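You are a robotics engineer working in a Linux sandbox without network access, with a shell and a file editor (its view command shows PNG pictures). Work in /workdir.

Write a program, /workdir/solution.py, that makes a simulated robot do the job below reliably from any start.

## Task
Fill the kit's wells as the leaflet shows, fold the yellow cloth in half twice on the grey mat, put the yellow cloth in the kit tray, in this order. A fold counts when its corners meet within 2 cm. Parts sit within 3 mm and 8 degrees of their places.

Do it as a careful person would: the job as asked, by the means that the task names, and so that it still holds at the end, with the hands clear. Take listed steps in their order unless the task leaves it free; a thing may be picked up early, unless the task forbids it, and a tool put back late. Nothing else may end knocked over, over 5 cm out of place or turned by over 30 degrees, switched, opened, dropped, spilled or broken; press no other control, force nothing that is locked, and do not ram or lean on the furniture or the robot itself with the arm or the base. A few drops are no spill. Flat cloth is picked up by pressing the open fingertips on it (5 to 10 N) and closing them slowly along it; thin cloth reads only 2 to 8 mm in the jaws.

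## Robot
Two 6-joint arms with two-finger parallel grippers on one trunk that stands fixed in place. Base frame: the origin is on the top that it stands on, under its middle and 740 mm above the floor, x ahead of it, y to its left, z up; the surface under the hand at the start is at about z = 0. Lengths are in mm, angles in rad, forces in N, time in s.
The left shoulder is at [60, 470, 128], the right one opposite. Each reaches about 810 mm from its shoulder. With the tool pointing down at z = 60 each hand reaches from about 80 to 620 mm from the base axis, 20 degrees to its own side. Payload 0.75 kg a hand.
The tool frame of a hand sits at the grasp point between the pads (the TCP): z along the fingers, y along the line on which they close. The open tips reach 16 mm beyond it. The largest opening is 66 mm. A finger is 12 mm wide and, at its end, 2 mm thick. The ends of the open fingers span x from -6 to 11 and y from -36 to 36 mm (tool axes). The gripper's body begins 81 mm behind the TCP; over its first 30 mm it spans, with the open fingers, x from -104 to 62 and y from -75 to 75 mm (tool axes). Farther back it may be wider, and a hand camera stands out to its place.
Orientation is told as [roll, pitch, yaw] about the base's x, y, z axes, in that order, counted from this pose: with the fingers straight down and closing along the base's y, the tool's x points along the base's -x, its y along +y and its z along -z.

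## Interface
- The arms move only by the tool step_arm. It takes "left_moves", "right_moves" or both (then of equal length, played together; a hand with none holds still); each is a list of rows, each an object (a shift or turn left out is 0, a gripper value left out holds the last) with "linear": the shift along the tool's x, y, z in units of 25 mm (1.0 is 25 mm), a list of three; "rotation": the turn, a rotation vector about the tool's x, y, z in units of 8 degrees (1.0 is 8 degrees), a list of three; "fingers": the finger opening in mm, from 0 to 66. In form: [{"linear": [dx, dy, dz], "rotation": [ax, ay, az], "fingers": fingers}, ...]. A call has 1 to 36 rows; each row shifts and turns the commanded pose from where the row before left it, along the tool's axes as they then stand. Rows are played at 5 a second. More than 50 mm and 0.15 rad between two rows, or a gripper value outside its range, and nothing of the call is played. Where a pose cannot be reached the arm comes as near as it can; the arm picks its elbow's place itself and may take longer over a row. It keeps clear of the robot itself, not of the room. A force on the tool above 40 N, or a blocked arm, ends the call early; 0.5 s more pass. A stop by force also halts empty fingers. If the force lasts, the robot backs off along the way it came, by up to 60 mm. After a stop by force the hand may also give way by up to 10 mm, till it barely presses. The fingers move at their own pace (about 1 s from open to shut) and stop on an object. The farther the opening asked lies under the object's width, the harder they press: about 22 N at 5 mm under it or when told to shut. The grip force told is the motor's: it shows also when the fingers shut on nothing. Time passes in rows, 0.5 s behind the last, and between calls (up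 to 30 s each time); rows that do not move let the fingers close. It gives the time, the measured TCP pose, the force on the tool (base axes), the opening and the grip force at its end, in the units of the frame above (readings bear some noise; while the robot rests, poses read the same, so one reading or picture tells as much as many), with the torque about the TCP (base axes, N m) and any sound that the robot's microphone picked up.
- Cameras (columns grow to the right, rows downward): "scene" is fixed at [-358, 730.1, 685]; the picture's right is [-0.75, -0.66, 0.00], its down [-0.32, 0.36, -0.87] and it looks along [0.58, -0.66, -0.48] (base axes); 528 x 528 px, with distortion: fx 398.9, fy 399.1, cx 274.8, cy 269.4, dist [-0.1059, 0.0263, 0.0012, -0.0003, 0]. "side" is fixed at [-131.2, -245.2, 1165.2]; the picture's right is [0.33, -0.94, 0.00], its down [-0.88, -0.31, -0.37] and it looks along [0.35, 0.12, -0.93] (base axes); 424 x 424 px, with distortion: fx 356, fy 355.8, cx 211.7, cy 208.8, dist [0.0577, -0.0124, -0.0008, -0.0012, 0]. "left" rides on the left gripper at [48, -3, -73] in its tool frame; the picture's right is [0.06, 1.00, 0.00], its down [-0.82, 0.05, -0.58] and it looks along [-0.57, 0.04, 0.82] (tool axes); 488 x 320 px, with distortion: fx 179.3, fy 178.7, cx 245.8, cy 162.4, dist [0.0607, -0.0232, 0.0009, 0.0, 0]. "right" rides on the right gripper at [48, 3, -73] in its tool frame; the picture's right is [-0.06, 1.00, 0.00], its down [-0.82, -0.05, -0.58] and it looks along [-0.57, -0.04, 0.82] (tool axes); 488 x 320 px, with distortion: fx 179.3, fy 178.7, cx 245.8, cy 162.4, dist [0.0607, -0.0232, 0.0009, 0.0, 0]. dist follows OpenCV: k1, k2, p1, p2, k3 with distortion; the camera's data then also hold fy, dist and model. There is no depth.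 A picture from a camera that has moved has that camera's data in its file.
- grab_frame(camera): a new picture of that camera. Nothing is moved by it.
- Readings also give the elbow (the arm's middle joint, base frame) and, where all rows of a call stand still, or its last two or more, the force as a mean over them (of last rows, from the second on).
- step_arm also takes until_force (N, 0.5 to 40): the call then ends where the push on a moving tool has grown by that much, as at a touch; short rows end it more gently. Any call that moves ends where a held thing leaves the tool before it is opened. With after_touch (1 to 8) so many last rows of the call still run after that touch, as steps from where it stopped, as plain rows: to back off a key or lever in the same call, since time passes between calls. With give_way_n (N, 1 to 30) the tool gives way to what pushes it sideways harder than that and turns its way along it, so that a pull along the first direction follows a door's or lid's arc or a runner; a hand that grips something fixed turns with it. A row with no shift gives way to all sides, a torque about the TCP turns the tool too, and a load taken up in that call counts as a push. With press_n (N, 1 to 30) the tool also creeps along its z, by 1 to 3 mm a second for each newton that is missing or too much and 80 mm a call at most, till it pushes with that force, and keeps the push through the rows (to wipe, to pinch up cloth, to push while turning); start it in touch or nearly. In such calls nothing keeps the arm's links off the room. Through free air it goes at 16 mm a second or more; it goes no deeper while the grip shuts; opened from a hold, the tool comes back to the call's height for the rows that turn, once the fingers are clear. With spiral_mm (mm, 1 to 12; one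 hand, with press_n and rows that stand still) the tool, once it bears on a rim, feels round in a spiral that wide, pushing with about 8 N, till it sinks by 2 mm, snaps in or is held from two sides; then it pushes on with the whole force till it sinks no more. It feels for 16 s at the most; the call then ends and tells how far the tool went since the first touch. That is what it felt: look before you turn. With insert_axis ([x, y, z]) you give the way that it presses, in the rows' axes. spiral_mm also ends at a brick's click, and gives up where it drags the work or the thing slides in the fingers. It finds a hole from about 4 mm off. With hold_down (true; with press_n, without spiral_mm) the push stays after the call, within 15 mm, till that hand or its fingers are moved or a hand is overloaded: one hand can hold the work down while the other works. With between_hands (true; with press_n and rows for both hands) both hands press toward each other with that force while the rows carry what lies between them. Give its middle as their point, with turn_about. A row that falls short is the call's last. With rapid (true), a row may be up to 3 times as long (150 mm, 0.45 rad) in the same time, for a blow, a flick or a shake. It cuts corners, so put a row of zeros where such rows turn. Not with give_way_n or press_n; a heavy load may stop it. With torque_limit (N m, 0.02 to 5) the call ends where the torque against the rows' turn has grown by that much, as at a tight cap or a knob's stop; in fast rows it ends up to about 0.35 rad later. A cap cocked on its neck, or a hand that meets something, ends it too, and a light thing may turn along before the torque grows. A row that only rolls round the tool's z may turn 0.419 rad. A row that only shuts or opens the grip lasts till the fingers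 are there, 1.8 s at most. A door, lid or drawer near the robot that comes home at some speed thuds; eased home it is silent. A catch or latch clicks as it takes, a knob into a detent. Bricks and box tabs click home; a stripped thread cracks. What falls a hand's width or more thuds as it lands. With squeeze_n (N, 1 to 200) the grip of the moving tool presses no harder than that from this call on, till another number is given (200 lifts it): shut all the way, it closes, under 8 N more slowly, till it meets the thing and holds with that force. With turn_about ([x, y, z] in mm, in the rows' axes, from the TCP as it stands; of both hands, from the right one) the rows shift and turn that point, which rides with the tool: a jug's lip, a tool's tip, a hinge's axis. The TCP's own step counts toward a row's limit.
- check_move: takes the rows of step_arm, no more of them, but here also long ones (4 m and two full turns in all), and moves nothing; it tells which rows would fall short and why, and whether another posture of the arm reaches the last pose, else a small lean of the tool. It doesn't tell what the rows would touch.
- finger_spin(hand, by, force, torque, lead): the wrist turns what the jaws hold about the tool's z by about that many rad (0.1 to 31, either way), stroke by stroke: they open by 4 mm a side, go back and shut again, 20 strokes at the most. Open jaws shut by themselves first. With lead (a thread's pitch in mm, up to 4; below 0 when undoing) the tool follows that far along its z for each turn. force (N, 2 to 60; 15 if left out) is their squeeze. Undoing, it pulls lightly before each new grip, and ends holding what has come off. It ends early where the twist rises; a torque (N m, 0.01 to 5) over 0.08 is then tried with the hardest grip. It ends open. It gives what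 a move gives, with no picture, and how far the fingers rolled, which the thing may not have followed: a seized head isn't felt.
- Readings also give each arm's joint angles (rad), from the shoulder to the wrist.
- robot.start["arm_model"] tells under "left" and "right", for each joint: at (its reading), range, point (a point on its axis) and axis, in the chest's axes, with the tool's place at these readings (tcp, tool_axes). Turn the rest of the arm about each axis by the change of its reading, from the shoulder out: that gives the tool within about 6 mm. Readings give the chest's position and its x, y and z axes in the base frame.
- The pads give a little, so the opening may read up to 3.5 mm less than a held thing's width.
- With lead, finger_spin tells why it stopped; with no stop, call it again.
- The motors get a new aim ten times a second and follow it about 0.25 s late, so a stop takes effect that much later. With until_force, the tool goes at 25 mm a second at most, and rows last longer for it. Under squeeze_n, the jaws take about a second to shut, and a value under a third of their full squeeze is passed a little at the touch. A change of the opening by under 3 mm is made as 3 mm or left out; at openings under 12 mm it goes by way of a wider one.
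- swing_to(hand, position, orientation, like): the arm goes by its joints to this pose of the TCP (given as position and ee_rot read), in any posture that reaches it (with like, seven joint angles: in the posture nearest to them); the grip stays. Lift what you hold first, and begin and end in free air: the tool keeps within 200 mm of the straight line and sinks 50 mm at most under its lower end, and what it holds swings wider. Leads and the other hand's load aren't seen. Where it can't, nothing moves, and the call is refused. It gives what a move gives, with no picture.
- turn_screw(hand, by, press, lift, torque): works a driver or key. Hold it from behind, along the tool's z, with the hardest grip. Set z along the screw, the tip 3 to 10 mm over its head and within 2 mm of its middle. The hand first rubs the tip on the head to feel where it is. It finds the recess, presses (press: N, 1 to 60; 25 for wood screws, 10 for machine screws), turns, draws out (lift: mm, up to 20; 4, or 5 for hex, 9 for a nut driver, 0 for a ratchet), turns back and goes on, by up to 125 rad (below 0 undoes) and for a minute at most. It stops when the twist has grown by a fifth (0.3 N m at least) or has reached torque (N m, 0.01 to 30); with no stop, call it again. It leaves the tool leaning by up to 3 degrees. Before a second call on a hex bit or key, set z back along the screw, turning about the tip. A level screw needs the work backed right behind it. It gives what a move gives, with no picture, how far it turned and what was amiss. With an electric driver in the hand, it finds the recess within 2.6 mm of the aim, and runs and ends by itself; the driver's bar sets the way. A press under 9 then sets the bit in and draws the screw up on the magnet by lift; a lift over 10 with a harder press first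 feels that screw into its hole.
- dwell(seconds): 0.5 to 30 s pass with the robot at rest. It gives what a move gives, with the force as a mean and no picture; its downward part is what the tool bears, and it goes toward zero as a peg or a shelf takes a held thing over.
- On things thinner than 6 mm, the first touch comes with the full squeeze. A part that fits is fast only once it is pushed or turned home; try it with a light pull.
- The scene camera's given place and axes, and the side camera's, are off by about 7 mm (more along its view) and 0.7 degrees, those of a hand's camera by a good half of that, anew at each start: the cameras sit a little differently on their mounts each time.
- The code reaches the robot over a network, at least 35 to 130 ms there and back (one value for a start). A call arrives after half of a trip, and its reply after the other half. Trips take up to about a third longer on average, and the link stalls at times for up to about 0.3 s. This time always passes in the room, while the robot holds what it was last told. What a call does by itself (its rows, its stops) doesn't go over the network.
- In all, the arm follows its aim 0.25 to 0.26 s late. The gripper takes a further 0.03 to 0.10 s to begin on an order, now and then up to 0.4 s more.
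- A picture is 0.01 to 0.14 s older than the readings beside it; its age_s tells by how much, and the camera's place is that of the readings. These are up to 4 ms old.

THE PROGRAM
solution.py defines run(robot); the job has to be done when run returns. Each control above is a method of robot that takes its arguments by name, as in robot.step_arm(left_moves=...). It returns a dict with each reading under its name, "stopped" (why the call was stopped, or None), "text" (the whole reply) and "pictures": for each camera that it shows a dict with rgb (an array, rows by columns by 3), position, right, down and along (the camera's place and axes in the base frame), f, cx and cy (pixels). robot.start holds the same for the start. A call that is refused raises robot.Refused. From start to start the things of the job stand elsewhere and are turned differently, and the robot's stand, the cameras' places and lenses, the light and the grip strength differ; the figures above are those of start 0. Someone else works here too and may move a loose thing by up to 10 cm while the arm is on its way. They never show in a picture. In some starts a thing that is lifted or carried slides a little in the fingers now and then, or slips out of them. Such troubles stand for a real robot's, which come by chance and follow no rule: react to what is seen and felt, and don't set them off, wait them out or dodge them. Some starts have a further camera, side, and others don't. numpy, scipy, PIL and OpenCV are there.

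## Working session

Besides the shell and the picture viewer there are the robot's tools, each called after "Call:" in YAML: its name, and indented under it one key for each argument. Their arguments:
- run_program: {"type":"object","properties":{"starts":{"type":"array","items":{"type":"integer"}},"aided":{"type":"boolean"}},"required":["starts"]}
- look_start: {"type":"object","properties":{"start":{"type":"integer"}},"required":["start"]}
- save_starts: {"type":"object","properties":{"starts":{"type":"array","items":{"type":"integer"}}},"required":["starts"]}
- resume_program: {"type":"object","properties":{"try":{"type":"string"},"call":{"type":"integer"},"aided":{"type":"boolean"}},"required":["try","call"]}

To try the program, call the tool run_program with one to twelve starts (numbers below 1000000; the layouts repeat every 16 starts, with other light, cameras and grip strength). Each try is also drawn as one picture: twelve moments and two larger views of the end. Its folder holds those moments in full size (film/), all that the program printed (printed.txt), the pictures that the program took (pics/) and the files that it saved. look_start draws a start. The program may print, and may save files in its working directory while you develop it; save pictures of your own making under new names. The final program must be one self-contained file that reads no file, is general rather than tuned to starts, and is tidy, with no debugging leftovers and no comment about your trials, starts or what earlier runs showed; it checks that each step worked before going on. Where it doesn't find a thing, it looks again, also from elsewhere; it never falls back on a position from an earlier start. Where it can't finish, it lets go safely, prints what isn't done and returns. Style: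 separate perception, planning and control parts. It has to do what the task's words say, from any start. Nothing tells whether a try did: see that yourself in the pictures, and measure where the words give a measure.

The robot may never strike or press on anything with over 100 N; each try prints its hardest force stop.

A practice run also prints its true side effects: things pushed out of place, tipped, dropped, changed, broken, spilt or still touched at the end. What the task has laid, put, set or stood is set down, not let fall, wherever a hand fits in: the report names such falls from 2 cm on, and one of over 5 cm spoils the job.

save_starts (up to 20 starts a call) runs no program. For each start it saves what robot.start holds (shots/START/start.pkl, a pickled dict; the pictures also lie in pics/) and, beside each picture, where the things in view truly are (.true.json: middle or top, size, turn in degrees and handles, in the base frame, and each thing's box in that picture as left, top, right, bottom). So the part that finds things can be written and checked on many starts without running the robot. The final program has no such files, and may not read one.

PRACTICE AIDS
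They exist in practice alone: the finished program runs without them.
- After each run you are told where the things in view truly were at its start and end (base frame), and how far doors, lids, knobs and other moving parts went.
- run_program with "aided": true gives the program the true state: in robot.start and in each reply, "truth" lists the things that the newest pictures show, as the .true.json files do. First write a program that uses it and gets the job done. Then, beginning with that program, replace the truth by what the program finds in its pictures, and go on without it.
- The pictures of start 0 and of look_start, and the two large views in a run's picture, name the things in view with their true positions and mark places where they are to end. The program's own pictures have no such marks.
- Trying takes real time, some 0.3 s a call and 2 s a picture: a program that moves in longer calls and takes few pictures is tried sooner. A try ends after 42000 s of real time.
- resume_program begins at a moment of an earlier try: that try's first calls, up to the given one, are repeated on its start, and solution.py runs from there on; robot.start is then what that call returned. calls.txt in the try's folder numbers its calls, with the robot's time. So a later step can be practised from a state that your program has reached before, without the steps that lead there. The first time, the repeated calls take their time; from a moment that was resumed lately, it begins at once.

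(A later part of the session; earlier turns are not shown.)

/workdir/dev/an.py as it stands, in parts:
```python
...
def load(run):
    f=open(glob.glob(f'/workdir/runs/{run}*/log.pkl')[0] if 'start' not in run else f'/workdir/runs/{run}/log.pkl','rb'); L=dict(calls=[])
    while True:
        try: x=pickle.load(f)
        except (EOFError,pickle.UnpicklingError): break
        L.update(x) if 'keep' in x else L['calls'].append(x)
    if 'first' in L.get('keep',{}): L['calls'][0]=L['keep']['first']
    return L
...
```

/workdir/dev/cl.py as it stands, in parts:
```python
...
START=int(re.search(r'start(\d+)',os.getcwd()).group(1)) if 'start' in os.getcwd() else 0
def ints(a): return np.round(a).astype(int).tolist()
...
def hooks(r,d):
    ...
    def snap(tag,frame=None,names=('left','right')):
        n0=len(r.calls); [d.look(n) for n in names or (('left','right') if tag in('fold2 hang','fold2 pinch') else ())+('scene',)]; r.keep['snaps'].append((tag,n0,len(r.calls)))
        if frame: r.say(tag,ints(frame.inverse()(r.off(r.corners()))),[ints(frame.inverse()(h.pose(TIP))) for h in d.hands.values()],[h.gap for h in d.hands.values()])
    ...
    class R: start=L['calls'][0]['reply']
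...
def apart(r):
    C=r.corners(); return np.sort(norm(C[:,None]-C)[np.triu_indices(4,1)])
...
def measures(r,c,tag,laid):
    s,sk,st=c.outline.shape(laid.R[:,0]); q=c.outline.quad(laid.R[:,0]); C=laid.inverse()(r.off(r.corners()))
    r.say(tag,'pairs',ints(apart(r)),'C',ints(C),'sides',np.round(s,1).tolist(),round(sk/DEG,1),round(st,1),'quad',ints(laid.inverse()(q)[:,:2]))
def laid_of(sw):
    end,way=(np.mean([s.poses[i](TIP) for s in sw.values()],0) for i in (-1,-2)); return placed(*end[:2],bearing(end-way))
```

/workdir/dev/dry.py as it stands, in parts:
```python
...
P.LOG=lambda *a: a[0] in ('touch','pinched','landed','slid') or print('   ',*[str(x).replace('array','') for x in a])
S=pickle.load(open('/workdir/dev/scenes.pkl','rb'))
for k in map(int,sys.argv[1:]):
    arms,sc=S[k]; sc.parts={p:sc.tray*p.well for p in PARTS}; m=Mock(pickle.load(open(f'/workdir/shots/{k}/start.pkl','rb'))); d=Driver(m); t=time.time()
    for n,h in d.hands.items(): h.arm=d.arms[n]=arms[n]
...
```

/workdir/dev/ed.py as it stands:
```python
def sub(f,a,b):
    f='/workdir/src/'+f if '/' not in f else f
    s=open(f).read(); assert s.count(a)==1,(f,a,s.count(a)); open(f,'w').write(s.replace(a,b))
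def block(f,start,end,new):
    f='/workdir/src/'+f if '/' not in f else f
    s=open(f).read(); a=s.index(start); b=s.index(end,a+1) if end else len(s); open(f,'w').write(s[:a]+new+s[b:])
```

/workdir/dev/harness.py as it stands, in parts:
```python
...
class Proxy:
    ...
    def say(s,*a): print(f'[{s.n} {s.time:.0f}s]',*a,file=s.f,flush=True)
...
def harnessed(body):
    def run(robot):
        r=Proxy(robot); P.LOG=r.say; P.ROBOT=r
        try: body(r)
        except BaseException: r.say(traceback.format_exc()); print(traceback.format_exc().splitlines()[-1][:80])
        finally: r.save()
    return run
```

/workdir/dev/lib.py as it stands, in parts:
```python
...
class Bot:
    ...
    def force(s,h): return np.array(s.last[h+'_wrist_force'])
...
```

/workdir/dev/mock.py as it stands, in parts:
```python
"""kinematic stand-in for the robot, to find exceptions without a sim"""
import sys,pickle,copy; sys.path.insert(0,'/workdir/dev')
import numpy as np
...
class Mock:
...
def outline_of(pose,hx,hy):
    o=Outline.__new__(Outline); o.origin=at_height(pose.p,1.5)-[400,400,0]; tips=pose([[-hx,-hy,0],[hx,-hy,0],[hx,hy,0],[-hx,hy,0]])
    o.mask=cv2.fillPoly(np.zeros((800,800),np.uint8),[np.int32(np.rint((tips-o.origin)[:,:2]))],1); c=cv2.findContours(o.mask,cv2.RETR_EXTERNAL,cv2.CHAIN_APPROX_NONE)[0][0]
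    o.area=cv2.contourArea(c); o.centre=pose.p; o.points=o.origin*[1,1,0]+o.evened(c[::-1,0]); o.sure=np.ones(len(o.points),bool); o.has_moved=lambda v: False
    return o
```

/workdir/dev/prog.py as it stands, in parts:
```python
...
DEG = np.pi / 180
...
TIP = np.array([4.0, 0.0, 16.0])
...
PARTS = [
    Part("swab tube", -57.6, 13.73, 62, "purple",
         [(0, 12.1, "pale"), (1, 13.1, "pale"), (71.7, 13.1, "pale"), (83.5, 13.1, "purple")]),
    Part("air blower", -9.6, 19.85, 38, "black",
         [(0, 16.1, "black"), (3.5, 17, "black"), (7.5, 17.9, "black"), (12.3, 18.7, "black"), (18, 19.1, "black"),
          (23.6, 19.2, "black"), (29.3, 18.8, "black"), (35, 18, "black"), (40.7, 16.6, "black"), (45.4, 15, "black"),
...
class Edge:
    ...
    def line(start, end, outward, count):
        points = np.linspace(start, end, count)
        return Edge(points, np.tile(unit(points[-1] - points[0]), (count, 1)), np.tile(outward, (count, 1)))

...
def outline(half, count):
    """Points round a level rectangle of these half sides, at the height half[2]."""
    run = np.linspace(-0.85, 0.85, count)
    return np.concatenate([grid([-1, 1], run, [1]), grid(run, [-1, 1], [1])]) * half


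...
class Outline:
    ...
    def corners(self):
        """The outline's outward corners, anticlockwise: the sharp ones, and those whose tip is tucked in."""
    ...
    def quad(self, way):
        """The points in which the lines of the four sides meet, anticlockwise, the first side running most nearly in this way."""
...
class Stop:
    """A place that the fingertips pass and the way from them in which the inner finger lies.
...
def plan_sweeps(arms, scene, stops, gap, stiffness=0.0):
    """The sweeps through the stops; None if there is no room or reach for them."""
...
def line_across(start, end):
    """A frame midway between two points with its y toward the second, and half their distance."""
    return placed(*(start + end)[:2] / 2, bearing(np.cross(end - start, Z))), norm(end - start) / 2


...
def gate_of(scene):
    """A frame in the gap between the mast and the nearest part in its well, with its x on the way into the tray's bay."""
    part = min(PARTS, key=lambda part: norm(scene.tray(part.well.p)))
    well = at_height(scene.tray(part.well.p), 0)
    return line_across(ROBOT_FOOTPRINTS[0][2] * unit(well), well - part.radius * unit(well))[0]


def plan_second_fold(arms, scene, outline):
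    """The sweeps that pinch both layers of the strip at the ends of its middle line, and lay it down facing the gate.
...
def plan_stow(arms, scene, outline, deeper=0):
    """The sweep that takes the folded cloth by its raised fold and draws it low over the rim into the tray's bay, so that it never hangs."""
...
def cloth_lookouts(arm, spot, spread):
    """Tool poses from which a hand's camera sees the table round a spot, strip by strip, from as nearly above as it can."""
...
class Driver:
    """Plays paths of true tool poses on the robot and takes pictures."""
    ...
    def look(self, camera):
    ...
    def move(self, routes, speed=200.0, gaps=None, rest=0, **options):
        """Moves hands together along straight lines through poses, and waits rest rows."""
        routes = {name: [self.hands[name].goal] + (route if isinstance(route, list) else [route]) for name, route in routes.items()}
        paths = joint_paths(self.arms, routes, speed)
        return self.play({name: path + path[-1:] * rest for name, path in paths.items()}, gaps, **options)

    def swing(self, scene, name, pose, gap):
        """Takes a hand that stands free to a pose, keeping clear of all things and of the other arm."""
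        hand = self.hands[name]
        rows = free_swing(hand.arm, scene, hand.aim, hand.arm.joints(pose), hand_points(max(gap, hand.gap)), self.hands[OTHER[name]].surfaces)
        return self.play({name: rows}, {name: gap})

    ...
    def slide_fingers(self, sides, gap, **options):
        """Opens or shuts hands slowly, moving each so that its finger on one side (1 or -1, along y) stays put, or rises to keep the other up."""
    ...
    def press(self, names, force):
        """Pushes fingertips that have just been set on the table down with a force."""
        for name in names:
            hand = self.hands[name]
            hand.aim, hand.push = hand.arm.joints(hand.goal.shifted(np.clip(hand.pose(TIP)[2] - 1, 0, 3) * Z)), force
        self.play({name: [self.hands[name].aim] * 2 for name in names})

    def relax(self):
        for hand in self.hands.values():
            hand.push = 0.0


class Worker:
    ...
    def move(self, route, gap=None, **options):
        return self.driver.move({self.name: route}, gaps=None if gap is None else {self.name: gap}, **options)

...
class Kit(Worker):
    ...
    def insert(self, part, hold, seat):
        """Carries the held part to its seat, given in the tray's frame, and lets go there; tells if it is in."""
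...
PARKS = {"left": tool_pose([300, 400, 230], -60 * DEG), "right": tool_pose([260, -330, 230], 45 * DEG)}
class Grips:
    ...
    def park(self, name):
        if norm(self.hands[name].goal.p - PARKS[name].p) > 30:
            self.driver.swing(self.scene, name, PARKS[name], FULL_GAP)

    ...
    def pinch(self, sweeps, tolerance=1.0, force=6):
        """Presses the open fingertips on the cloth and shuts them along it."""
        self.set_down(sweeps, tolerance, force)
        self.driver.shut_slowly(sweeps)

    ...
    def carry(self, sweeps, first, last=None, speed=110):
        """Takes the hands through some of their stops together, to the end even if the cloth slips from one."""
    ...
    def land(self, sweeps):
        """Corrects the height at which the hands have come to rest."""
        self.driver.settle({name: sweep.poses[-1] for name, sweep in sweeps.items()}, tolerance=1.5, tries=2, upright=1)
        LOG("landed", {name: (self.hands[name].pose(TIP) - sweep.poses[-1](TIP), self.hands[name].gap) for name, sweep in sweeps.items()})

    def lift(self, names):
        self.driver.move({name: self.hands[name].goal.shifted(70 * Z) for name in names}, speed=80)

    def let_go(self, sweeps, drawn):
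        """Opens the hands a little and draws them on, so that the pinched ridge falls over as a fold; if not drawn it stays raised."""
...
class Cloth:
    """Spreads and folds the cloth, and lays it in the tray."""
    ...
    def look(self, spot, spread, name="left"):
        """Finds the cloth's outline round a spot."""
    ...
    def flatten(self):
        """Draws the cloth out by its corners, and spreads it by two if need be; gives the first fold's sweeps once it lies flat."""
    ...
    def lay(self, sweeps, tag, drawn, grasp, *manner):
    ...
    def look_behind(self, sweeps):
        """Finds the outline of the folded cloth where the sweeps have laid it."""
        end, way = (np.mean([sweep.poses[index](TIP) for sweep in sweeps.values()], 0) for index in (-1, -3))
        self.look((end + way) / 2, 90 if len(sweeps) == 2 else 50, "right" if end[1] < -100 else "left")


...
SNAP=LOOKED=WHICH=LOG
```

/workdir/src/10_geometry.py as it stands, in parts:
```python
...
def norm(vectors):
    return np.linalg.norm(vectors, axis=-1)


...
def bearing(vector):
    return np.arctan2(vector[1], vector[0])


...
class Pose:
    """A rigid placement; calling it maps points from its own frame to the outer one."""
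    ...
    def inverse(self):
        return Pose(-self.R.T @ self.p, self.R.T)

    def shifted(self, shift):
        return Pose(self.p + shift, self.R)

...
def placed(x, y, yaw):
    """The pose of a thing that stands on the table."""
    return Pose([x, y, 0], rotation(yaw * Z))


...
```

```bash
cd /workdir && cat > exps/035.py <<'EOF'
import sys; sys.path.insert(0,'/workdir/dev')
from cl import *
VAR=dict(A=(12,20,8,0),B=(18,20,8,0),C=(12,0,14,0),D=(9,20,8,1),E=(6,20,8,0))
def spans(r,T):
    C=r.off(r.corners()); B=[i for i in range(4) if i not in T]
    return round(norm(C[T[0]]-C[T[1]])),round(norm(C[B[0]]-C[B[1]]))
def trial(r,c,sw,T,v,tag):
    """pinch, lift a little, look; True if the lower layer came along"""
    d,g=c.driver,c.grips; force,_,_,lead=VAR[v]
    for name in sorted(sw,reverse=True): d.swing(c.scene,name,sw[name].poses[0].shifted(60*Z),sw[name].gap)
    d.look('scene'); s0=spans(r,T)
    for part in ([{'right':sw['right']},{'left':sw['left']}] if lead else [sw]):
        g.pinch(part,1.0,force); f=[(n[0],round(d.hands[n].force[2]),d.hands[n].gap) for n in part]; d.relax(); d.look('scene'); s1=spans(r,T)
        if lead and 'right' in part: r.say('lead',s1)
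    d.move({n:s.poses[0].shifted(13*Z) for n,s in sw.items()},speed=40,rest=1)
    P.SNAP('peek '+tag,None,('left',)); s2=spans(r,T)
    r.say('TRIAL',tag,v,'spans',s0,s1,s2,f,'lifted',[(n[0],round(h.pose(TIP)[2],1),h.gap) for n,h in d.hands.items()])
    return (s2[1]-s2[0])-(s0[1]-s0[0])<16
def undo(r,c,sw,T):
    d=c.driver
    d.move({n:s.poses[0] for n,s in sw.items()},speed=30); d.press(sw,6)
    d.slide_fingers(dict.fromkeys(sw,0),52); d.relax(); c.grips.lift(sw); d.look('scene'); r.say('undone',spans(r,T),ints(apart(r)))
def bench(r,c,T):
    scene=c.scene; tips=c.outline.quad(gate_of(scene).R[:,0]); line0,half=line_across(*(tips[[0,3]]+tips[[1,2]])/2)
    def frame():
        C=r.off(r.corners()); C=C[np.argsort(line0.inverse()(C)[:,0])]; a,b=C[:2].mean(0),C[2:].mean(0); return placed(*(a+b)[:2]/2,bearing(b-a)),norm(b-a)
    f0,_=frame()
    for k,row in enumerate((-6,6,-3,3)):
        v='ABCDE'[(START+k)%5]; _,lean,inset,_=VAR[v]; f,span=frame(); line=f*f0.inverse()*line0*Pose(row*span/20*X)
        stops={n:[Stop(line([0,y,z]),-line.R[:,0],slant=0) for z in (0,12)] for n,y in (('right',half-14),('left',inset-half-1))}
        if lean:
            for s in stops['left']: s.outward=-np.sin(lean*DEG)*line.R[:,1]
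        sw=plan_sweeps(c.arms,scene,stops,44,20)
        if not sw: r.say('no plan',row,v); continue
        trial(r,c,sw,T,v,f'row{row}'); undo(r,c,sw,T)
        if apart(r)[1]>22: r.say('spoilt'); break
def body(r,first=parts_first):
    d,scene,views=first(r)
    c=Cloth(d,scene,views); look=c.look; del views
    def capped(*a,**kw):
        look(*a,**kw)
        if r.time>CAP and r.stage=='open': raise TimeUp
    c.look=capped
    try:
        c.look(c.outline.centre,130)
        for _ in range(3):
            r.stage='open'; sw=c.flatten()
            if not sw: continue
            r.say('FLAT'); r.stage='fold1'; T=list(np.argsort(r.corners()[:,0])[:2])
            if not c.lay(sw,'fold1',True,c.grips.pinch,1.0,8): c.look(c.outline.centre,150); continue
            c.look_behind(sw); measures(r,c,'RESULT1',laid_of(sw))
            r.stage='fold2'; spot=c.outline.centre
            if apart(r)[1]>22: return
            if START%3:
                bench(r,c,T); c.look(spot,90); measures(r,c,'RESULT1b',laid_of(sw))
            for v in ('ABEDE'[(START+4)%5],'A','B'):
                sw=plan_second_fold(c.arms,scene,c.outline)
                if not sw: return
                c.grips.park('right') if norm(d.hands['right'].pose.p-PARKS['right'].p)<30 else None
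                if trial(r,c,sw,T,v,'row0'): break
                undo(r,c,sw,T); c.look(spot,90)
            else: return
            g=c.grips; g.carry(sw,1,-4,speed=100); P.SNAP('fold2 hang',placed(0,0,0),()); g.carry(sw,-4,speed=100); g.land(sw); P.SNAP('fold2 land',placed(0,0,0),()); g.let_go(sw,False)
            c.look_behind(sw); measures(r,c,'RESULT2',laid_of(sw))
            if apart(r)[-1]>60 or START%3: return
            r.stage='stow'
            for deeper in (0,8):
                sw=plan_stow(c.arms,scene,c.outline,deeper)
                if c.lay(sw,'stow',True,c.grips.clasp,7 if deeper else 0): break
                c.look(c.outline.centre,90)
            else: return
            c.look_behind(sw); measures(r,c,'RESULT3',laid_of(sw)); return
    except TimeUp: r.say('time up')
CAP=420
run=harnessed(body)
EOF
cat > /tmp/dry35.py <<'EOF'
import sys,os; sys.path.insert(0,'/workdir/dev'); sys.path.insert(0,'/workdir/exps')
from mock import *
import importlib; E=importlib.import_module('035')
np.set_printoptions(precision=1,suppress=True,linewidth=200)
P.LOG=lambda *a: a[0] in ('touch','pinched','landed','slid') or print('   ',*[str(x).replace('array','') for x in a])
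S=pickle.load(open('/workdir/dev/scenes.pkl','rb'))
for k in (2,8):
    arms,sc=S[k]; sc.parts={p:sc.tray*p.well for p in PARTS}; m=Mock(pickle.load(open(f'/workdir/shots/{k}/start.pkl','rb'))); d=Driver(m)
    for n,h in d.hands.items(): h.arm=d.arms[n]=arms[n]
    d.move(PARKS); c=Cloth(d,sc,[d.look('left')]); laid=placed(210,112,-37*DEG)*Pose(-4*X); c.outline=outline_of(laid,74,148)
    for pose in cloth_lookouts(c.arms['left'],laid.p,90): d.swing(sc,'left',pose,66)
    m.off=Pose(); m.say=print; m.corners=lambda: laid([[-74,148,2],[-74,-148,2],[-74,-148,1],[-74,148,1]]); E.START=k
    E.bench(m,c,[0,1]); sw=plan_second_fold(c.arms,sc,c.outline); print(E.trial(m,c,sw,[0,1],'D','x'),m.t)
EOF
python3 /tmp/dry35.py 2>&1 | cut -c1-200
```

```text
no plan -6 C
no plan 6 D
no plan -3 E
TRIAL row3 A spans (296, 296) (296, 296) (296, 296) [('r', 0, 5.0), ('l', 0, 5.0)] lifted [('l', np.float64(24.3), 5.0), ('r', np.float64(27.2), 5.0)]
undone (296, 296) [1, 1, 296, 296, 296, 296]
    edge -0.008520664176160153 width 147.79715246253656
    PLAN (-87, {'right': (([228.4,  21.7,   9. ]), ([-19.,  15., -97.]), ([-19.,  15., -97.]), 1), 'left': (([130.9,  98. ,   9. ]), ([ 37., -28., -88.]), ([ 37., -29., -88.]), 1)})
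lead (296, 296)
TRIAL x D spans (296, 296) (296, 296) (296, 296) [('l', 0, 5.0)] lifted [('l', np.float64(24.4), 5.0), ('r', np.float64(28.5), 5.0)]
True 51.600000000000016
no plan -6 D
no plan 6 E
no plan -3 A
TRIAL row3 B spans (296, 296) (296, 296) (296, 296) [('r', 0, 5.0), ('l', 0, 5.0)] lifted [('l', np.float64(24.3), 5.0), ('r', np.float64(27.3), 5.0)]
undone (296, 296) [1, 1, 296, 296, 296, 296]
    edge -0.008520664176160153 width 147.79715246253656
    PLAN (-93, {'right': (([228.4,  21.7,   9. ]), ([-19.,  15., -97.]), ([-19.,  15., -97.]), 1), 'left': (([130.9,  98. ,   9. ]), ([ 37., -28., -88.]), ([ 37., -29., -88.]), 1)})
lead (296, 296)
TRIAL x D spans (296, 296) (296, 296) (296, 296) [('l', 0, 5.0)] lifted [('l', np.float64(24.4), 5.0), ('r', np.float64(28.6), 5.0)]
True 51.40000000000001
```

```bash
cd /workdir && cat > /tmp/e.py <<'EOF'
import sys; sys.path.insert(0,'/workdir/dev')
from ed import *
f='/workdir/exps/035.py'
sub(f,'enumerate((-6,6,-3,3))','enumerate((3,-4,6,-7))')
sub(f,"v='ABCDE'[(START+k)%5];","v='ABCE'[(START+k)%4] if k else 'AD'[START%2];")
sub(f,"        sw=plan_sweeps(c.arms,scene,stops,44,20)\n","        sw=plan_sweeps(c.arms,scene,stops if not k else {'left':stops['left']},44,20)\n        if k: c.grips.park('right')\n")
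sub(f,"'ABEDE'[(START+4)%5]","'AADB'[START%4]")
sub(f,"                c.grips.park('right') if norm(d.hands['right'].pose.p-PARKS['right'].p)<30 else None\n","")
EOF
python3 /tmp/e.py; python3 /tmp/dry35.py 2>&1 | cut -c1-200 | grep -v undone
```

```text
TRIAL row3 A spans (296, 296) (296, 296) (296, 296) [('r', 0, 5.0), ('l', 0, 5.0)] lifted [('l', np.float64(24.3), 5.0), ('r', np.float64(27.2), 5.0)]
TRIAL row-4 E spans (296, 296) (296, 296) (296, 296) [('l', 0, 5.0)] lifted [('l', np.float64(23.5), 5.0), ('r', np.float64(214.5), 66.0)]
no plan 6 A
TRIAL row-7 B spans (296, 296) (296, 296) (296, 296) [('l', 0, 5.0)] lifted [('l', np.float64(23.7), 5.0), ('r', np.float64(214.5), 66.0)]
    edge -0.008520664176160153 width 147.79715246253656
    PLAN (-87, {'right': (([228.4,  21.7,   9. ]), ([-19.,  15., -97.]), ([-19.,  15., -97.]), 1), 'left': (([130.9,  98. ,   9. ]), ([ 37., -28., -88.]), ([ 37., -29., -88.]), 1)})
lead (296, 296)
TRIAL x D spans (296, 296) (296, 296) (296, 296) [('l', 0, 5.0)] lifted [('l', np.float64(24.3), 5.0), ('r', np.float64(28.5), 5.0)]
True 91.9
TRIAL row3 A spans (296, 296) (296, 296) (296, 296) [('r', 0, 5.0), ('l', 0, 5.0)] lifted [('l', np.float64(24.3), 5.0), ('r', np.float64(27.3), 5.0)]
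TRIAL row-4 B spans (296, 296) (296, 296) (296, 296) [('l', 0, 5.0)] lifted [('l', np.float64(23.4), 5.0), ('r', np.float64(214.5), 66.0)]
TRIAL row6 C spans (296, 296) (296, 296) (296, 296) [('l', 0, 5.0)] lifted [('l', np.float64(24.2), 5.0), ('r', np.float64(214.5), 66.0)]
TRIAL row-7 E spans (296, 296) (296, 296) (296, 296) [('l', 0, 5.0)] lifted [('l', np.float64(23.4), 5.0), ('r', np.float64(214.5), 66.0)]
    edge -0.008520664176160153 width 147.79715246253656
    PLAN (-93, {'right': (([228.4,  21.7,   9. ]), ([-19.,  15., -97.]), ([-19.,  15., -97.]), 1), 'left': (([130.9,  98. ,   9. ]), ([ 37., -28., -88.]), ([ 37., -29., -88.]), 1)})
lead (296, 296)
TRIAL x D spans (296, 296) (296, 296) (296, 296) [('l', 0, 5.0)] lifted [('l', np.float64(24.2), 5.0), ('r', np.float64(28.6), 5.0)]
True 115.0
```

```bash
cd /workdir && cp exps/035.py solution.py
```

```text
(no output)
```

Call:
run_program:
  starts: [96,97,98,99,100,101,102,103,104,105,106]
  aided: true

```text
start 96: the program ran to its end; ended at 459 s after 299 calls; force stops 0; side effects: none; picture: runs/035_start96/film.png
truly, at the start (base frame, mm): swab tube middle [387.0, -113.0, 42.0], turned -172.0 degrees; air blower middle [360.0, -43.0, 49.0], turned 151.0 degrees; dust brush middle [282.0, -16.0, 35.0], turned 162.0 degrees; spray bottle middle [383.0, -176.0, 51.0], turned 110.0 degrees; putty jar middle [234.0, -447.0, 23.0], turned 171.0 degrees; yellow cloth middle [123.0, 81.0, 19.0], its own corners [[64.0, 159.0, 2.0], [108.0, 85.0, 1.0], [104.0, -70.0, 18.0], [218.0, 158.0, 1.0]], 34% lying open; grey mat top [272.0, -70.0, 0.0], turned -90.0 degrees; kit tray top [93.0, -220.0, 4.0], turned -90.0 degrees; leaflet middle [526.0, -70.0, 133.0], turned -90.0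 degrees; kit tray middle [125.0, -220.0, 15.0], turned -90.0 degrees
truly, at the end (base frame, mm): swab tube middle [226.0, -278.0, 46.0], turned -171.0 degrees; air blower middle [225.0, -230.0, 53.0], turned 152.0 degrees; dust brush middle [225.0, -320.0, 39.0], turned 134.0 degrees; spray bottle middle [227.0, -121.0, 55.0], turned 126.0 degrees; putty jar middle [226.0, -175.0, 27.0], turned -128.0 degrees; yellow cloth middle [91.0, -215.0, 8.0], its own corners [[27.0, -140.0, 8.0], [26.0, -145.0, 16.0], [18.0, -150.0, 5.0], [24.0, -144.0, 6.0]], 27% lying open; grey mat top [272.0, -70.0, 0.0], turned -90.0 degrees; kit tray top [93.0, -220.0, 4.0], turned -90.0 degrees; kit tray middle [125.0, -220.0, 15.0], turned -90.0 degrees; scrap tray middle [237.0, 685.0, 12.0], turned -90.0 degrees; new charging board middle [107.0, 700.0, 15.0], turned -90.0 degrees; parts board middle [107.0, 700.0, 7.0], turned -90.0 degrees

start 97: the program ran to its end; ended at 505 s after 337 calls; force stops 0; side effects: none; picture: runs/035_start97/film.png
truly, at the start (base frame, mm): swab tube middle [222.0, -388.0, 42.0], turned 154.0 degrees; air blower middle [341.0, -320.0, 49.0], turned 7.0 degrees; dust brush middle [396.0, -107.0, 35.0], turned -61.0 degrees; spray bottle middle [252.0, -461.0, 51.0], turned 87.0 degrees; putty jar middle [422.0, -440.0, 23.0], turned -50.0 degrees; yellow cloth middle [159.0, 97.0, 20.0], its own corners [[88.0, 152.0, 15.0], [149.0, 95.0, 1.0], [111.0, 55.0, 19.0], [198.0, 194.0, 2.0]], 26% lying open; grey mat top [272.0, -70.0, 0.0], turned -90.0 degrees; kit tray top [93.0, -220.0, 4.0], turned -90.0 degrees; kit tray middle [125.0, -220.0, 15.0], turned -90.0 degrees; scrap tray middle [237.0, 685.0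, 12.0], turned -90.0 degrees; leaflet middle [526.0, -70.0, 133.0], turned -90.0 degrees; leaflet middle [436.0, 860.0, 133.0], turned -90.0 degrees
truly, at the end (base frame, mm): swab tube middle [226.0, -278.0, 46.0], turned -177.0 degrees; air blower middle [225.0, -230.0, 53.0], turned 36.0 degrees; dust brush middle [225.0, -320.0, 39.0], turned -46.0 degrees; spray bottle middle [226.0, -121.0, 55.0], turned 147.0 degrees; putty jar middle [225.0, -174.0, 27.0], turned 10.0 degrees; yellow cloth middle [242.0, 103.0, 7.0], its own corners [[206.0, 202.0, 1.0], [292.0, 167.0, 1.0], [318.0, 180.0, 1.0], [212.0, 204.0, 4.0]], 31% lying open; grey mat top [272.0, -70.0, 0.0], turned -90.0 degrees; kit tray top [93.0, -220.0, 4.0], turned -90.0 degrees; kit tray middle [125.0, -220.0, 15.0], turned -90.0 degrees; leaflet middle [526.0, -70.0, 133.0], turned -90.0 degrees

start 98: the program ran to its end; ended at 475 s after 323 calls; force stops 0; side effects: none; picture: runs/035_start98/film.png
truly, at the start (base frame, mm): swab tube middle [318.0, -190.0, 42.0], turned 9.0 degrees; air blower middle [322.0, -406.0, 49.0], turned 173.0 degrees; dust brush middle [314.0, -60.0, 35.0], turned -148.0 degrees; spray bottle middle [508.0, -360.0, 51.0], turned 13.0 degrees; putty jar middle [343.0, -321.0, 23.0], turned -48.0 degrees; yellow cloth middle [225.0, 87.0, 22.0], its own corners [[141.0, 137.0, 5.0], [207.0, 84.0, 1.0], [187.0, 32.0, 9.0], [271.0, 189.0, 1.0]], 26% lying open; grey mat top [272.0, -70.0, 0.0], turned -90.0 degrees; kit tray top [93.0, -220.0, 4.0], turned -90.0 degrees; kit tray middle [125.0, -220.0, 15.0], turned -90.0 degrees; scrap tray middle [237.0, 685.0, 12.0], turned -90.0 degrees; leaflet middle [436.0, 860.0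, 133.0], turned -90.0 degrees; new charging board middle [107.0, 700.0, 15.0], turned -90.0 degrees; parts board middle [107.0, 700.0, 7.0], turned -90.0 degrees
truly, at the end (base frame, mm): swab tube middle [226.0, -277.0, 46.0], turned 8.0 degrees; air blower middle [225.0, -230.0, 53.0], turned -143.0 degrees; dust brush middle [225.0, -318.0, 39.0], turned -178.0 degrees; spray bottle middle [225.0, -122.0, 55.0], turned 57.0 degrees; putty jar middle [226.0, -175.0, 27.0], turned -19.0 degrees; yellow cloth middle [199.0, 121.0, 2.0], its own corners [[229.0, 284.0, 2.0], [58.0, 43.0, 7.0], [55.0, 41.0, 5.0], [232.0, 281.0, 1.0]], 52% lying open; grey mat top [272.0, -70.0, 0.0], turned -90.0 degrees; kit tray top [93.0, -220.0, 4.0], turned -90.0 degrees; leaflet middle [494.0, 34.0, 133.0], turned -93.0 degrees; kit tray middle [125.0, -220.0, 15.0], turned -90.0 degrees
prog.Hindered: a hand met something

start 99: the program ran to its end; ended at 455 s after 319 calls; force stops 0; side effects: none; picture: runs/035_start99/film.png
truly, at the start (base frame, mm): swab tube middle [306.0, 11.0, 42.0], turned -102.0 degrees; air blower middle [336.0, -263.0, 49.0], turned 91.0 degrees; dust brush middle [398.0, -360.0, 35.0], turned -177.0 degrees; spray bottle middle [311.0, -344.0, 51.0], turned -143.0 degrees; putty jar middle [416.0, -433.0, 23.0], turned -75.0 degrees; yellow cloth middle [233.0, 100.0, 22.0], its own corners [[152.0, 150.0, 5.0], [220.0, 94.0, 1.0], [197.0, 60.0, 22.0], [280.0, 206.0, 1.0]], 24% lying open; grey mat top [272.0, -70.0, 0.0], turned -90.0 degrees; kit tray top [93.0, -220.0, 4.0], turned -90.0 degrees; kit tray middle [125.0, -220.0, 15.0], turned -90.0 degrees; scrap tray middle [237.0, 685.0, 12.0],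 turned -90.0 degrees; leaflet middle [527.0, -95.0, 133.0], turned -91.0 degrees; leaflet middle [436.0, 860.0, 133.0], turned -90.0 degrees; new charging board middle [107.0, 700.0, 15.0], turned -90.0 degrees; parts board middle [107.0, 700.0, 7.0], turned -90.0 degrees
truly, at the end (base frame, mm): swab tube middle [225.0, -278.0, 46.0], turned -117.0 degrees; air blower middle [226.0, -228.0, 53.0], turned 105.0 degrees; dust brush middle [225.0, -319.0, 39.0], turned -162.0 degrees; spray bottle middle [225.0, -122.0, 55.0], turned -98.0 degrees; putty jar middle [227.0, -174.0, 27.0], turned -15.0 degrees; yellow cloth middle [181.0, 204.0, 2.0], its own corners [[56.0, 352.0, 3.0], [44.0, 71.0, 1.0], [321.0, 49.0, 1.0], [328.0, 346.0, 1.0]], 91% lying open; grey mat top [272.0, -70.0, 0.0], turned -90.0 degrees; kit tray top [93.0, -220.0, 4.0], turned -90.0 degrees; kit tray middle [125.0, -220.0, 15.0], turned -90.0 degrees; leaflet middle [527.0, -95.0, 133.0], turned -91.0 degrees

start 100: the program ran to its end; ended at 456 s after 312 calls; force stops 1, the hardest at 40 N; side effects: none; picture: runs/035_start100/film.png
truly, at the start (base frame, mm): swab tube middle [264.0, -8.0, 42.0], turned 162.0 degrees; air blower middle [323.0, -110.0, 49.0], turned -92.0 degrees; dust brush middle [325.0, -4.0, 35.0], turned -9.0 degrees; spray bottle middle [334.0, -186.0, 51.0], turned 121.0 degrees; putty jar middle [325.0, -302.0, 23.0], turned 23.0 degrees; yellow cloth middle [151.0, 102.0, 20.0], its own corners [[68.0, 150.0, 6.0], [132.0, 86.0, 1.0], [170.0, -30.0, 27.0], [228.0, 200.0, 1.0]], 31% lying open; grey mat top [272.0, -70.0, 0.0], turned -90.0 degrees; kit tray top [93.0, -220.0, 4.0], turned -90.0 degrees; leaflet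 middle [500.0, -136.0, 133.0], turned -92.0 degrees; kit tray middle [125.0, -220.0, 15.0], turned -90.0 degrees
truly, at the end (base frame, mm): swab tube middle [225.0, -278.0, 46.0], turned 147.0 degrees; air blower middle [225.0, -230.0, 53.0], turned -91.0 degrees; dust brush middle [225.0, -320.0, 39.0], turned -40.0 degrees; spray bottle middle [225.0, -121.0, 55.0], turned 136.0 degrees; putty jar middle [226.0, -174.0, 27.0], turned 54.0 degrees; yellow cloth middle [236.0, 94.0, 5.0], its own corners [[193.0, 200.0, 1.0], [248.0, 183.0, 1.0], [289.0, 179.0, 1.0], [281.0, 191.0, 1.0]], 33% lying open; grey mat top [272.0, -70.0, 0.0], turned -90.0 degrees; kit tray top [93.0, -220.0, 4.0], turned -90.0 degrees; kit tray middle [125.0, -220.0, 15.0], turned -90.0 degrees; leaflet middle [500.0, -136.0, 133.0], turned -92.0 degrees

start 101: the program ran to its end; ended at 534 s after 353 calls; force stops 0; side effects: none; picture: runs/035_start101/film.png
truly, at the start (base frame, mm): swab tube middle [354.0, -346.0, 42.0], turned 5.0 degrees; air blower middle [310.0, -440.0, 49.0], turned -113.0 degrees; dust brush middle [347.0, -68.0, 35.0], turned -154.0 degrees; spray bottle middle [374.0, -245.0, 51.0], turned -150.0 degrees; putty jar middle [298.0, -242.0, 23.0], turned -179.0 degrees; yellow cloth middle [220.0, 62.0, 23.0], its own corners [[167.0, 145.0, 7.0], [204.0, 58.0, 1.0], [152.0, 38.0, 1.0], [315.0, 104.0, 1.0]], 23% lying open; grey mat top [272.0, -70.0, 0.0], turned -90.0 degrees; kit tray top [93.0, -220.0, 4.0], turned -90.0 degrees; kit tray middle [125.0, -220.0, 15.0], turned -90.0 degrees; scrap tray middle [237.0, 685.0, 12.0], turned -90.0 degrees; leaflet middle [524.0, -128.0, 133.0], turned -93.0 degrees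; leaflet middle [436.0, 860.0, 133.0], turned -90.0 degrees
truly, at the end (base frame, mm): swab tube middle [225.0, -278.0, 46.0], turned 35.0 degrees; air blower middle [225.0, -230.0, 53.0], turned -68.0 degrees; dust brush middle [226.0, -320.0, 39.0], turned -170.0 degrees; spray bottle middle [227.0, -122.0, 55.0], turned -120.0 degrees; putty jar middle [226.0, -175.0, 27.0], turned 120.0 degrees; yellow cloth middle [232.0, 106.0, 8.0], its own corners [[213.0, 202.0, 2.0], [204.0, 200.0, 1.0], [262.0, 193.0, 1.0], [260.0, 193.0, 1.0]], 29% lying open; grey mat top [272.0, -70.0, 0.0], turned -90.0 degrees; kit tray top [93.0, -220.0, 4.0], turned -90.0 degrees; kit tray middle [125.0, -220.0, 15.0], turned -90.0 degrees; leaflet middle [524.0, -128.0, 133.0], turned -93.0 degrees

start 102: the program ran to its end; ended at 382 s after 254 calls; force stops 0; side effects: none; picture: runs/035_start102/film.png
truly, at the start (base frame, mm): swab tube middle [247.0, -26.0, 42.0], turned 55.0 degrees; air blower middle [333.0, -232.0, 49.0], turned -8.0 degrees; dust brush middle [361.0, -5.0, 35.0], turned 151.0 degrees; spray bottle middle [268.0, -422.0, 51.0], turned -173.0 degrees; putty jar middle [376.0, -393.0, 23.0], turned -88.0 degrees; yellow cloth middle [208.0, 52.0, 21.0], its own corners [[151.0, 126.0, 6.0], [201.0, 50.0, 1.0], [159.0, 36.0, 39.0], [279.0, 141.0, 1.0]], 26% lying open; grey mat top [272.0, -70.0, 0.0], turned -90.0 degrees; kit tray top [93.0, -220.0, 4.0], turned -90.0 degrees; scrap tray middle [237.0, 685.0, 12.0], turned -90.0 degrees; kit tray middle [125.0, -220.0, 15.0], turned -90.0 degrees; leaflet middle [436.0, 860.0, 133.0], turned -90.0 degrees; new charging board middle [107.0, 700.0, 15.0], turned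 -90.0 degrees; parts board middle [107.0, 700.0, 7.0], turned -90.0 degrees; leaflet middle [526.0, -70.0, 133.0], turned -90.0 degrees
truly, at the end (base frame, mm): swab tube middle [226.0, -278.0, 46.0], turned 40.0 degrees; air blower middle [225.0, -230.0, 53.0], turned 7.0 degrees; dust brush middle [225.0, -319.0, 39.0], turned 121.0 degrees; spray bottle middle [227.0, -121.0, 55.0], turned -127.0 degrees; putty jar middle [227.0, -173.0, 27.0], turned -42.0 degrees; yellow cloth middle [261.0, 194.0, 1.0], its own corners [[107.0, 58.0, 1.0], [399.0, 39.0, 8.0], [416.0, 333.0, 1.0], [123.0, 351.0, 1.0]], 100% lying open; grey mat top [272.0, -70.0, 0.0], turned -90.0 degrees; kit tray top [93.0, -220.0, 4.0], turned -90.0 degrees; kit tray middle [125.0, -220.0, 15.0], turned -90.0 degrees; leaflet middle [526.0, -70.0, 133.0], turned -90.0 degrees

start 103: the program ran to its end; ended at 446 s after 304 calls; force stops 0; side effects: none; picture: runs/035_start103/film.png
truly, at the start (base frame, mm): swab tube middle [296.0, -68.0, 42.0], turned -47.0 degrees; air blower middle [362.0, -46.0, 49.0], turned -31.0 degrees; dust brush middle [352.0, -259.0, 35.0], turned -70.0 degrees; spray bottle middle [447.0, -370.0, 51.0], turned 78.0 degrees; putty jar middle [334.0, -174.0, 23.0], turned 36.0 degrees; yellow cloth middle [201.0, 108.0, 19.0], its own corners [[154.0, 202.0, 27.0], [191.0, 116.0, 1.0], [152.0, 33.0, 15.0], [283.0, 182.0, 1.0]], 31% lying open; grey mat top [272.0, -70.0, 0.0], turned -90.0 degrees; kit tray top [93.0, -220.0, 4.0], turned -90.0 degrees; leaflet middle [526.0, -93.0, 133.0], turned -90.0 degrees; kit tray middle [125.0, -220.0, 15.0], turned -90.0 degrees
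truly, at the end (base frame, mm): swab tube middle [226.0, -278.0, 46.0], turned -62.0 degrees; air blower middle [226.0, -230.0, 53.0], turned -30.0 degrees; dust brush middle [226.0, -320.0, 39.0], turned -70.0 degrees; spray bottle middle [225.0, -121.0, 55.0], turned 123.0 degrees; putty jar middle [225.0, -173.0, 27.0], turned 52.0 degrees; yellow cloth middle [245.0, 91.0, 11.0], its own corners [[210.0, 201.0, 2.0], [187.0, 194.0, 1.0], [265.0, 66.0, 1.0], [338.0, 148.0, 3.0]], 32% lying open; grey mat top [272.0, -70.0, 0.0], turned -90.0 degrees; kit tray top [93.0, -220.0, 4.0], turned -90.0 degrees; kit tray middle [125.0, -220.0, 15.0], turned -90.0 degrees; leaflet middle [526.0, -93.0, 133.0], turned -90.0 degrees

start 104: the program ran to its end; ended at 399 s after 274 calls; force stops 0; side effects: none; picture: runs/035_start104/film.png
truly, at the start (base frame, mm): swab tube middle [286.0, -36.0, 42.0], turned 13.0 degrees; air blower middle [366.0, -389.0, 49.0], turned -4.0 degrees; dust brush middle [224.0, -36.0, 35.0], turned 114.0 degrees; spray bottle middle [278.0, -337.0, 51.0], turned 106.0 degrees; putty jar middle [311.0, -190.0, 23.0], turned 74.0 degrees; yellow cloth middle [176.0, 66.0, 20.0], its own corners [[96.0, 117.0, 1.0], [166.0, 70.0, 1.0], [130.0, 17.0, 16.0], [233.0, 173.0, 1.0]], 26% lying open; grey mat top [222.0, -70.0, 0.0], turned -90.0 degrees; kit tray top [43.0, -220.0, 4.0], turned -90.0 degrees; leaflet middle [476.0, -70.0, 133.0], turned -90.0 degrees; kit tray middle [75.0, -220.0, 15.0], turned -90.0 degrees
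truly, at the end (base frame, mm): swab tube middle [176.0, -278.0, 46.0], turned 13.0 degrees; air blower middle [176.0, -229.0, 53.0], turned 56.0 degrees; dust brush middle [176.0, -320.0, 39.0], turned 83.0 degrees; spray bottle middle [176.0, -122.0, 55.0], turned 151.0 degrees; putty jar middle [175.0, -174.0, 27.0], turned 86.0 degrees; yellow cloth middle [212.0, 123.0, 2.0], its own corners [[244.0, 284.0, 3.0], [71.0, 42.0, 6.0], [69.0, 41.0, 4.0], [245.0, 282.0, 1.0]], 52% lying open; grey mat top [222.0, -70.0, 0.0], turned -90.0 degrees; kit tray top [43.0, -220.0, 4.0], turned -90.0 degrees; leaflet middle [476.0, -70.0, 133.0], turned -90.0 degrees; kit tray middle [75.0, -220.0, 15.0], turned -90.0 degrees
prog.Hindered: a hand met something

start 105: the program ran to its end; ended at 420 s after 293 calls; force stops 0; side effects: none; picture: runs/035_start105/film.png
truly, at the start (base frame, mm): swab tube middle [353.0, -131.0, 42.0], turned 37.0 degrees; air blower middle [362.0, -301.0, 49.0], turned -117.0 degrees; dust brush middle [324.0, -407.0, 35.0], turned 98.0 degrees; spray bottle middle [355.0, 51.0, 51.0], turned -41.0 degrees; putty jar middle [282.0, -474.0, 23.0], turned -63.0 degrees; yellow cloth middle [197.0, 106.0, 20.0], its own corners [[131.0, 180.0, 4.0], [184.0, 104.0, 1.0], [154.0, 90.0, 33.0], [279.0, 196.0, 1.0]], 25% lying open; grey mat top [272.0, -70.0, 0.0], turned -90.0 degrees; kit tray top [93.0, -220.0, 4.0], turned -90.0 degrees; leaflet middle [511.0, -96.0, 133.0], turned -92.0 degrees; kit tray middle [125.0, -220.0, 15.0], turned -90.0 degrees
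truly, at the end (base frame, mm): swab tube middle [226.0, -278.0, 46.0], turned 36.0 degrees; air blower middle [227.0, -230.0, 53.0], turned -163.0 degrees; dust brush middle [226.0, -319.0, 39.0], turned 128.0 degrees; spray bottle middle [226.0, -122.0, 55.0], turned -42.0 degrees; putty jar middle [225.0, -175.0, 27.0], turned -5.0 degrees; yellow cloth middle [91.0, -220.0, 8.0], its own corners [[18.0, -152.0, 5.0], [26.0, -149.0, 8.0], [22.0, -149.0, 11.0], [20.0, -150.0, 13.0]], 27% lying open; grey mat top [272.0, -70.0, 0.0], turned -90.0 degrees; kit tray top [93.0, -220.0, 4.0], turned -90.0 degrees; kit tray middle [125.0, -220.0, 15.0], turned -90.0 degrees; scrap tray middle [237.0, 685.0, 12.0], turned -90.0 degrees; parts board middle [107.0, 700.0, 7.0], turned -90.0 degrees; leaflet middle [511.0, -96.0, 133.0], turned -92.0 degrees

start 106: the program ran to its end; ended at 370 s after 258 calls; force stops 0; side effects: none; picture: runs/035_start106/film.png
truly, at the start (base frame, mm): swab tube middle [300.0, -216.0, 42.0], turned 75.0 degrees; air blower middle [318.0, -405.0, 49.0], turned -74.0 degrees; dust brush middle [353.0, -128.0, 35.0], turned -60.0 degrees; spray bottle middle [329.0, -300.0, 51.0], turned -113.0 degrees; putty jar middle [378.0, -214.0, 23.0], turned -69.0 degrees; yellow cloth middle [139.0, 89.0, 23.0], its own corners [[79.0, 157.0, 14.0], [120.0, 85.0, 1.0], [68.0, 62.0, 7.0], [245.0, 115.0, 1.0]], 23% lying open; grey mat top [272.0, -70.0, 0.0], turned -90.0 degrees; kit tray top [93.0, -220.0, 4.0], turned -90.0 degrees; kit tray middle [125.0, -220.0, 15.0], turned -90.0 degrees; scrap tray middle [237.0, 685.0, 12.0], turned -90.0 degrees; leaflet middle [436.0, 860.0, 133.0], turned -90.0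 degrees
truly, at the end (base frame, mm): swab tube middle [226.0, -277.0, 46.0], turned 75.0 degrees; air blower middle [227.0, -230.0, 53.0], turned -29.0 degrees; dust brush middle [226.0, -319.0, 39.0], turned -75.0 degrees; spray bottle middle [226.0, -122.0, 55.0], turned -83.0 degrees; putty jar middle [226.0, -175.0, 27.0], turned -34.0 degrees; yellow cloth middle [198.0, 116.0, 2.0], its own corners [[227.0, 277.0, 3.0], [56.0, 35.0, 5.0], [56.0, 35.0, 4.0], [231.0, 275.0, 1.0]], 52% lying open; grey mat top [272.0, -70.0, 0.0], turned -90.0 degrees; kit tray top [93.0, -220.0, 4.0], turned -90.0 degrees; kit tray middle [125.0, -220.0, 15.0], turned -90.0 degrees; leaflet middle [533.0, -81.0, 133.0], turned -90.0 degrees
prog.Hindered: a hand met something
```

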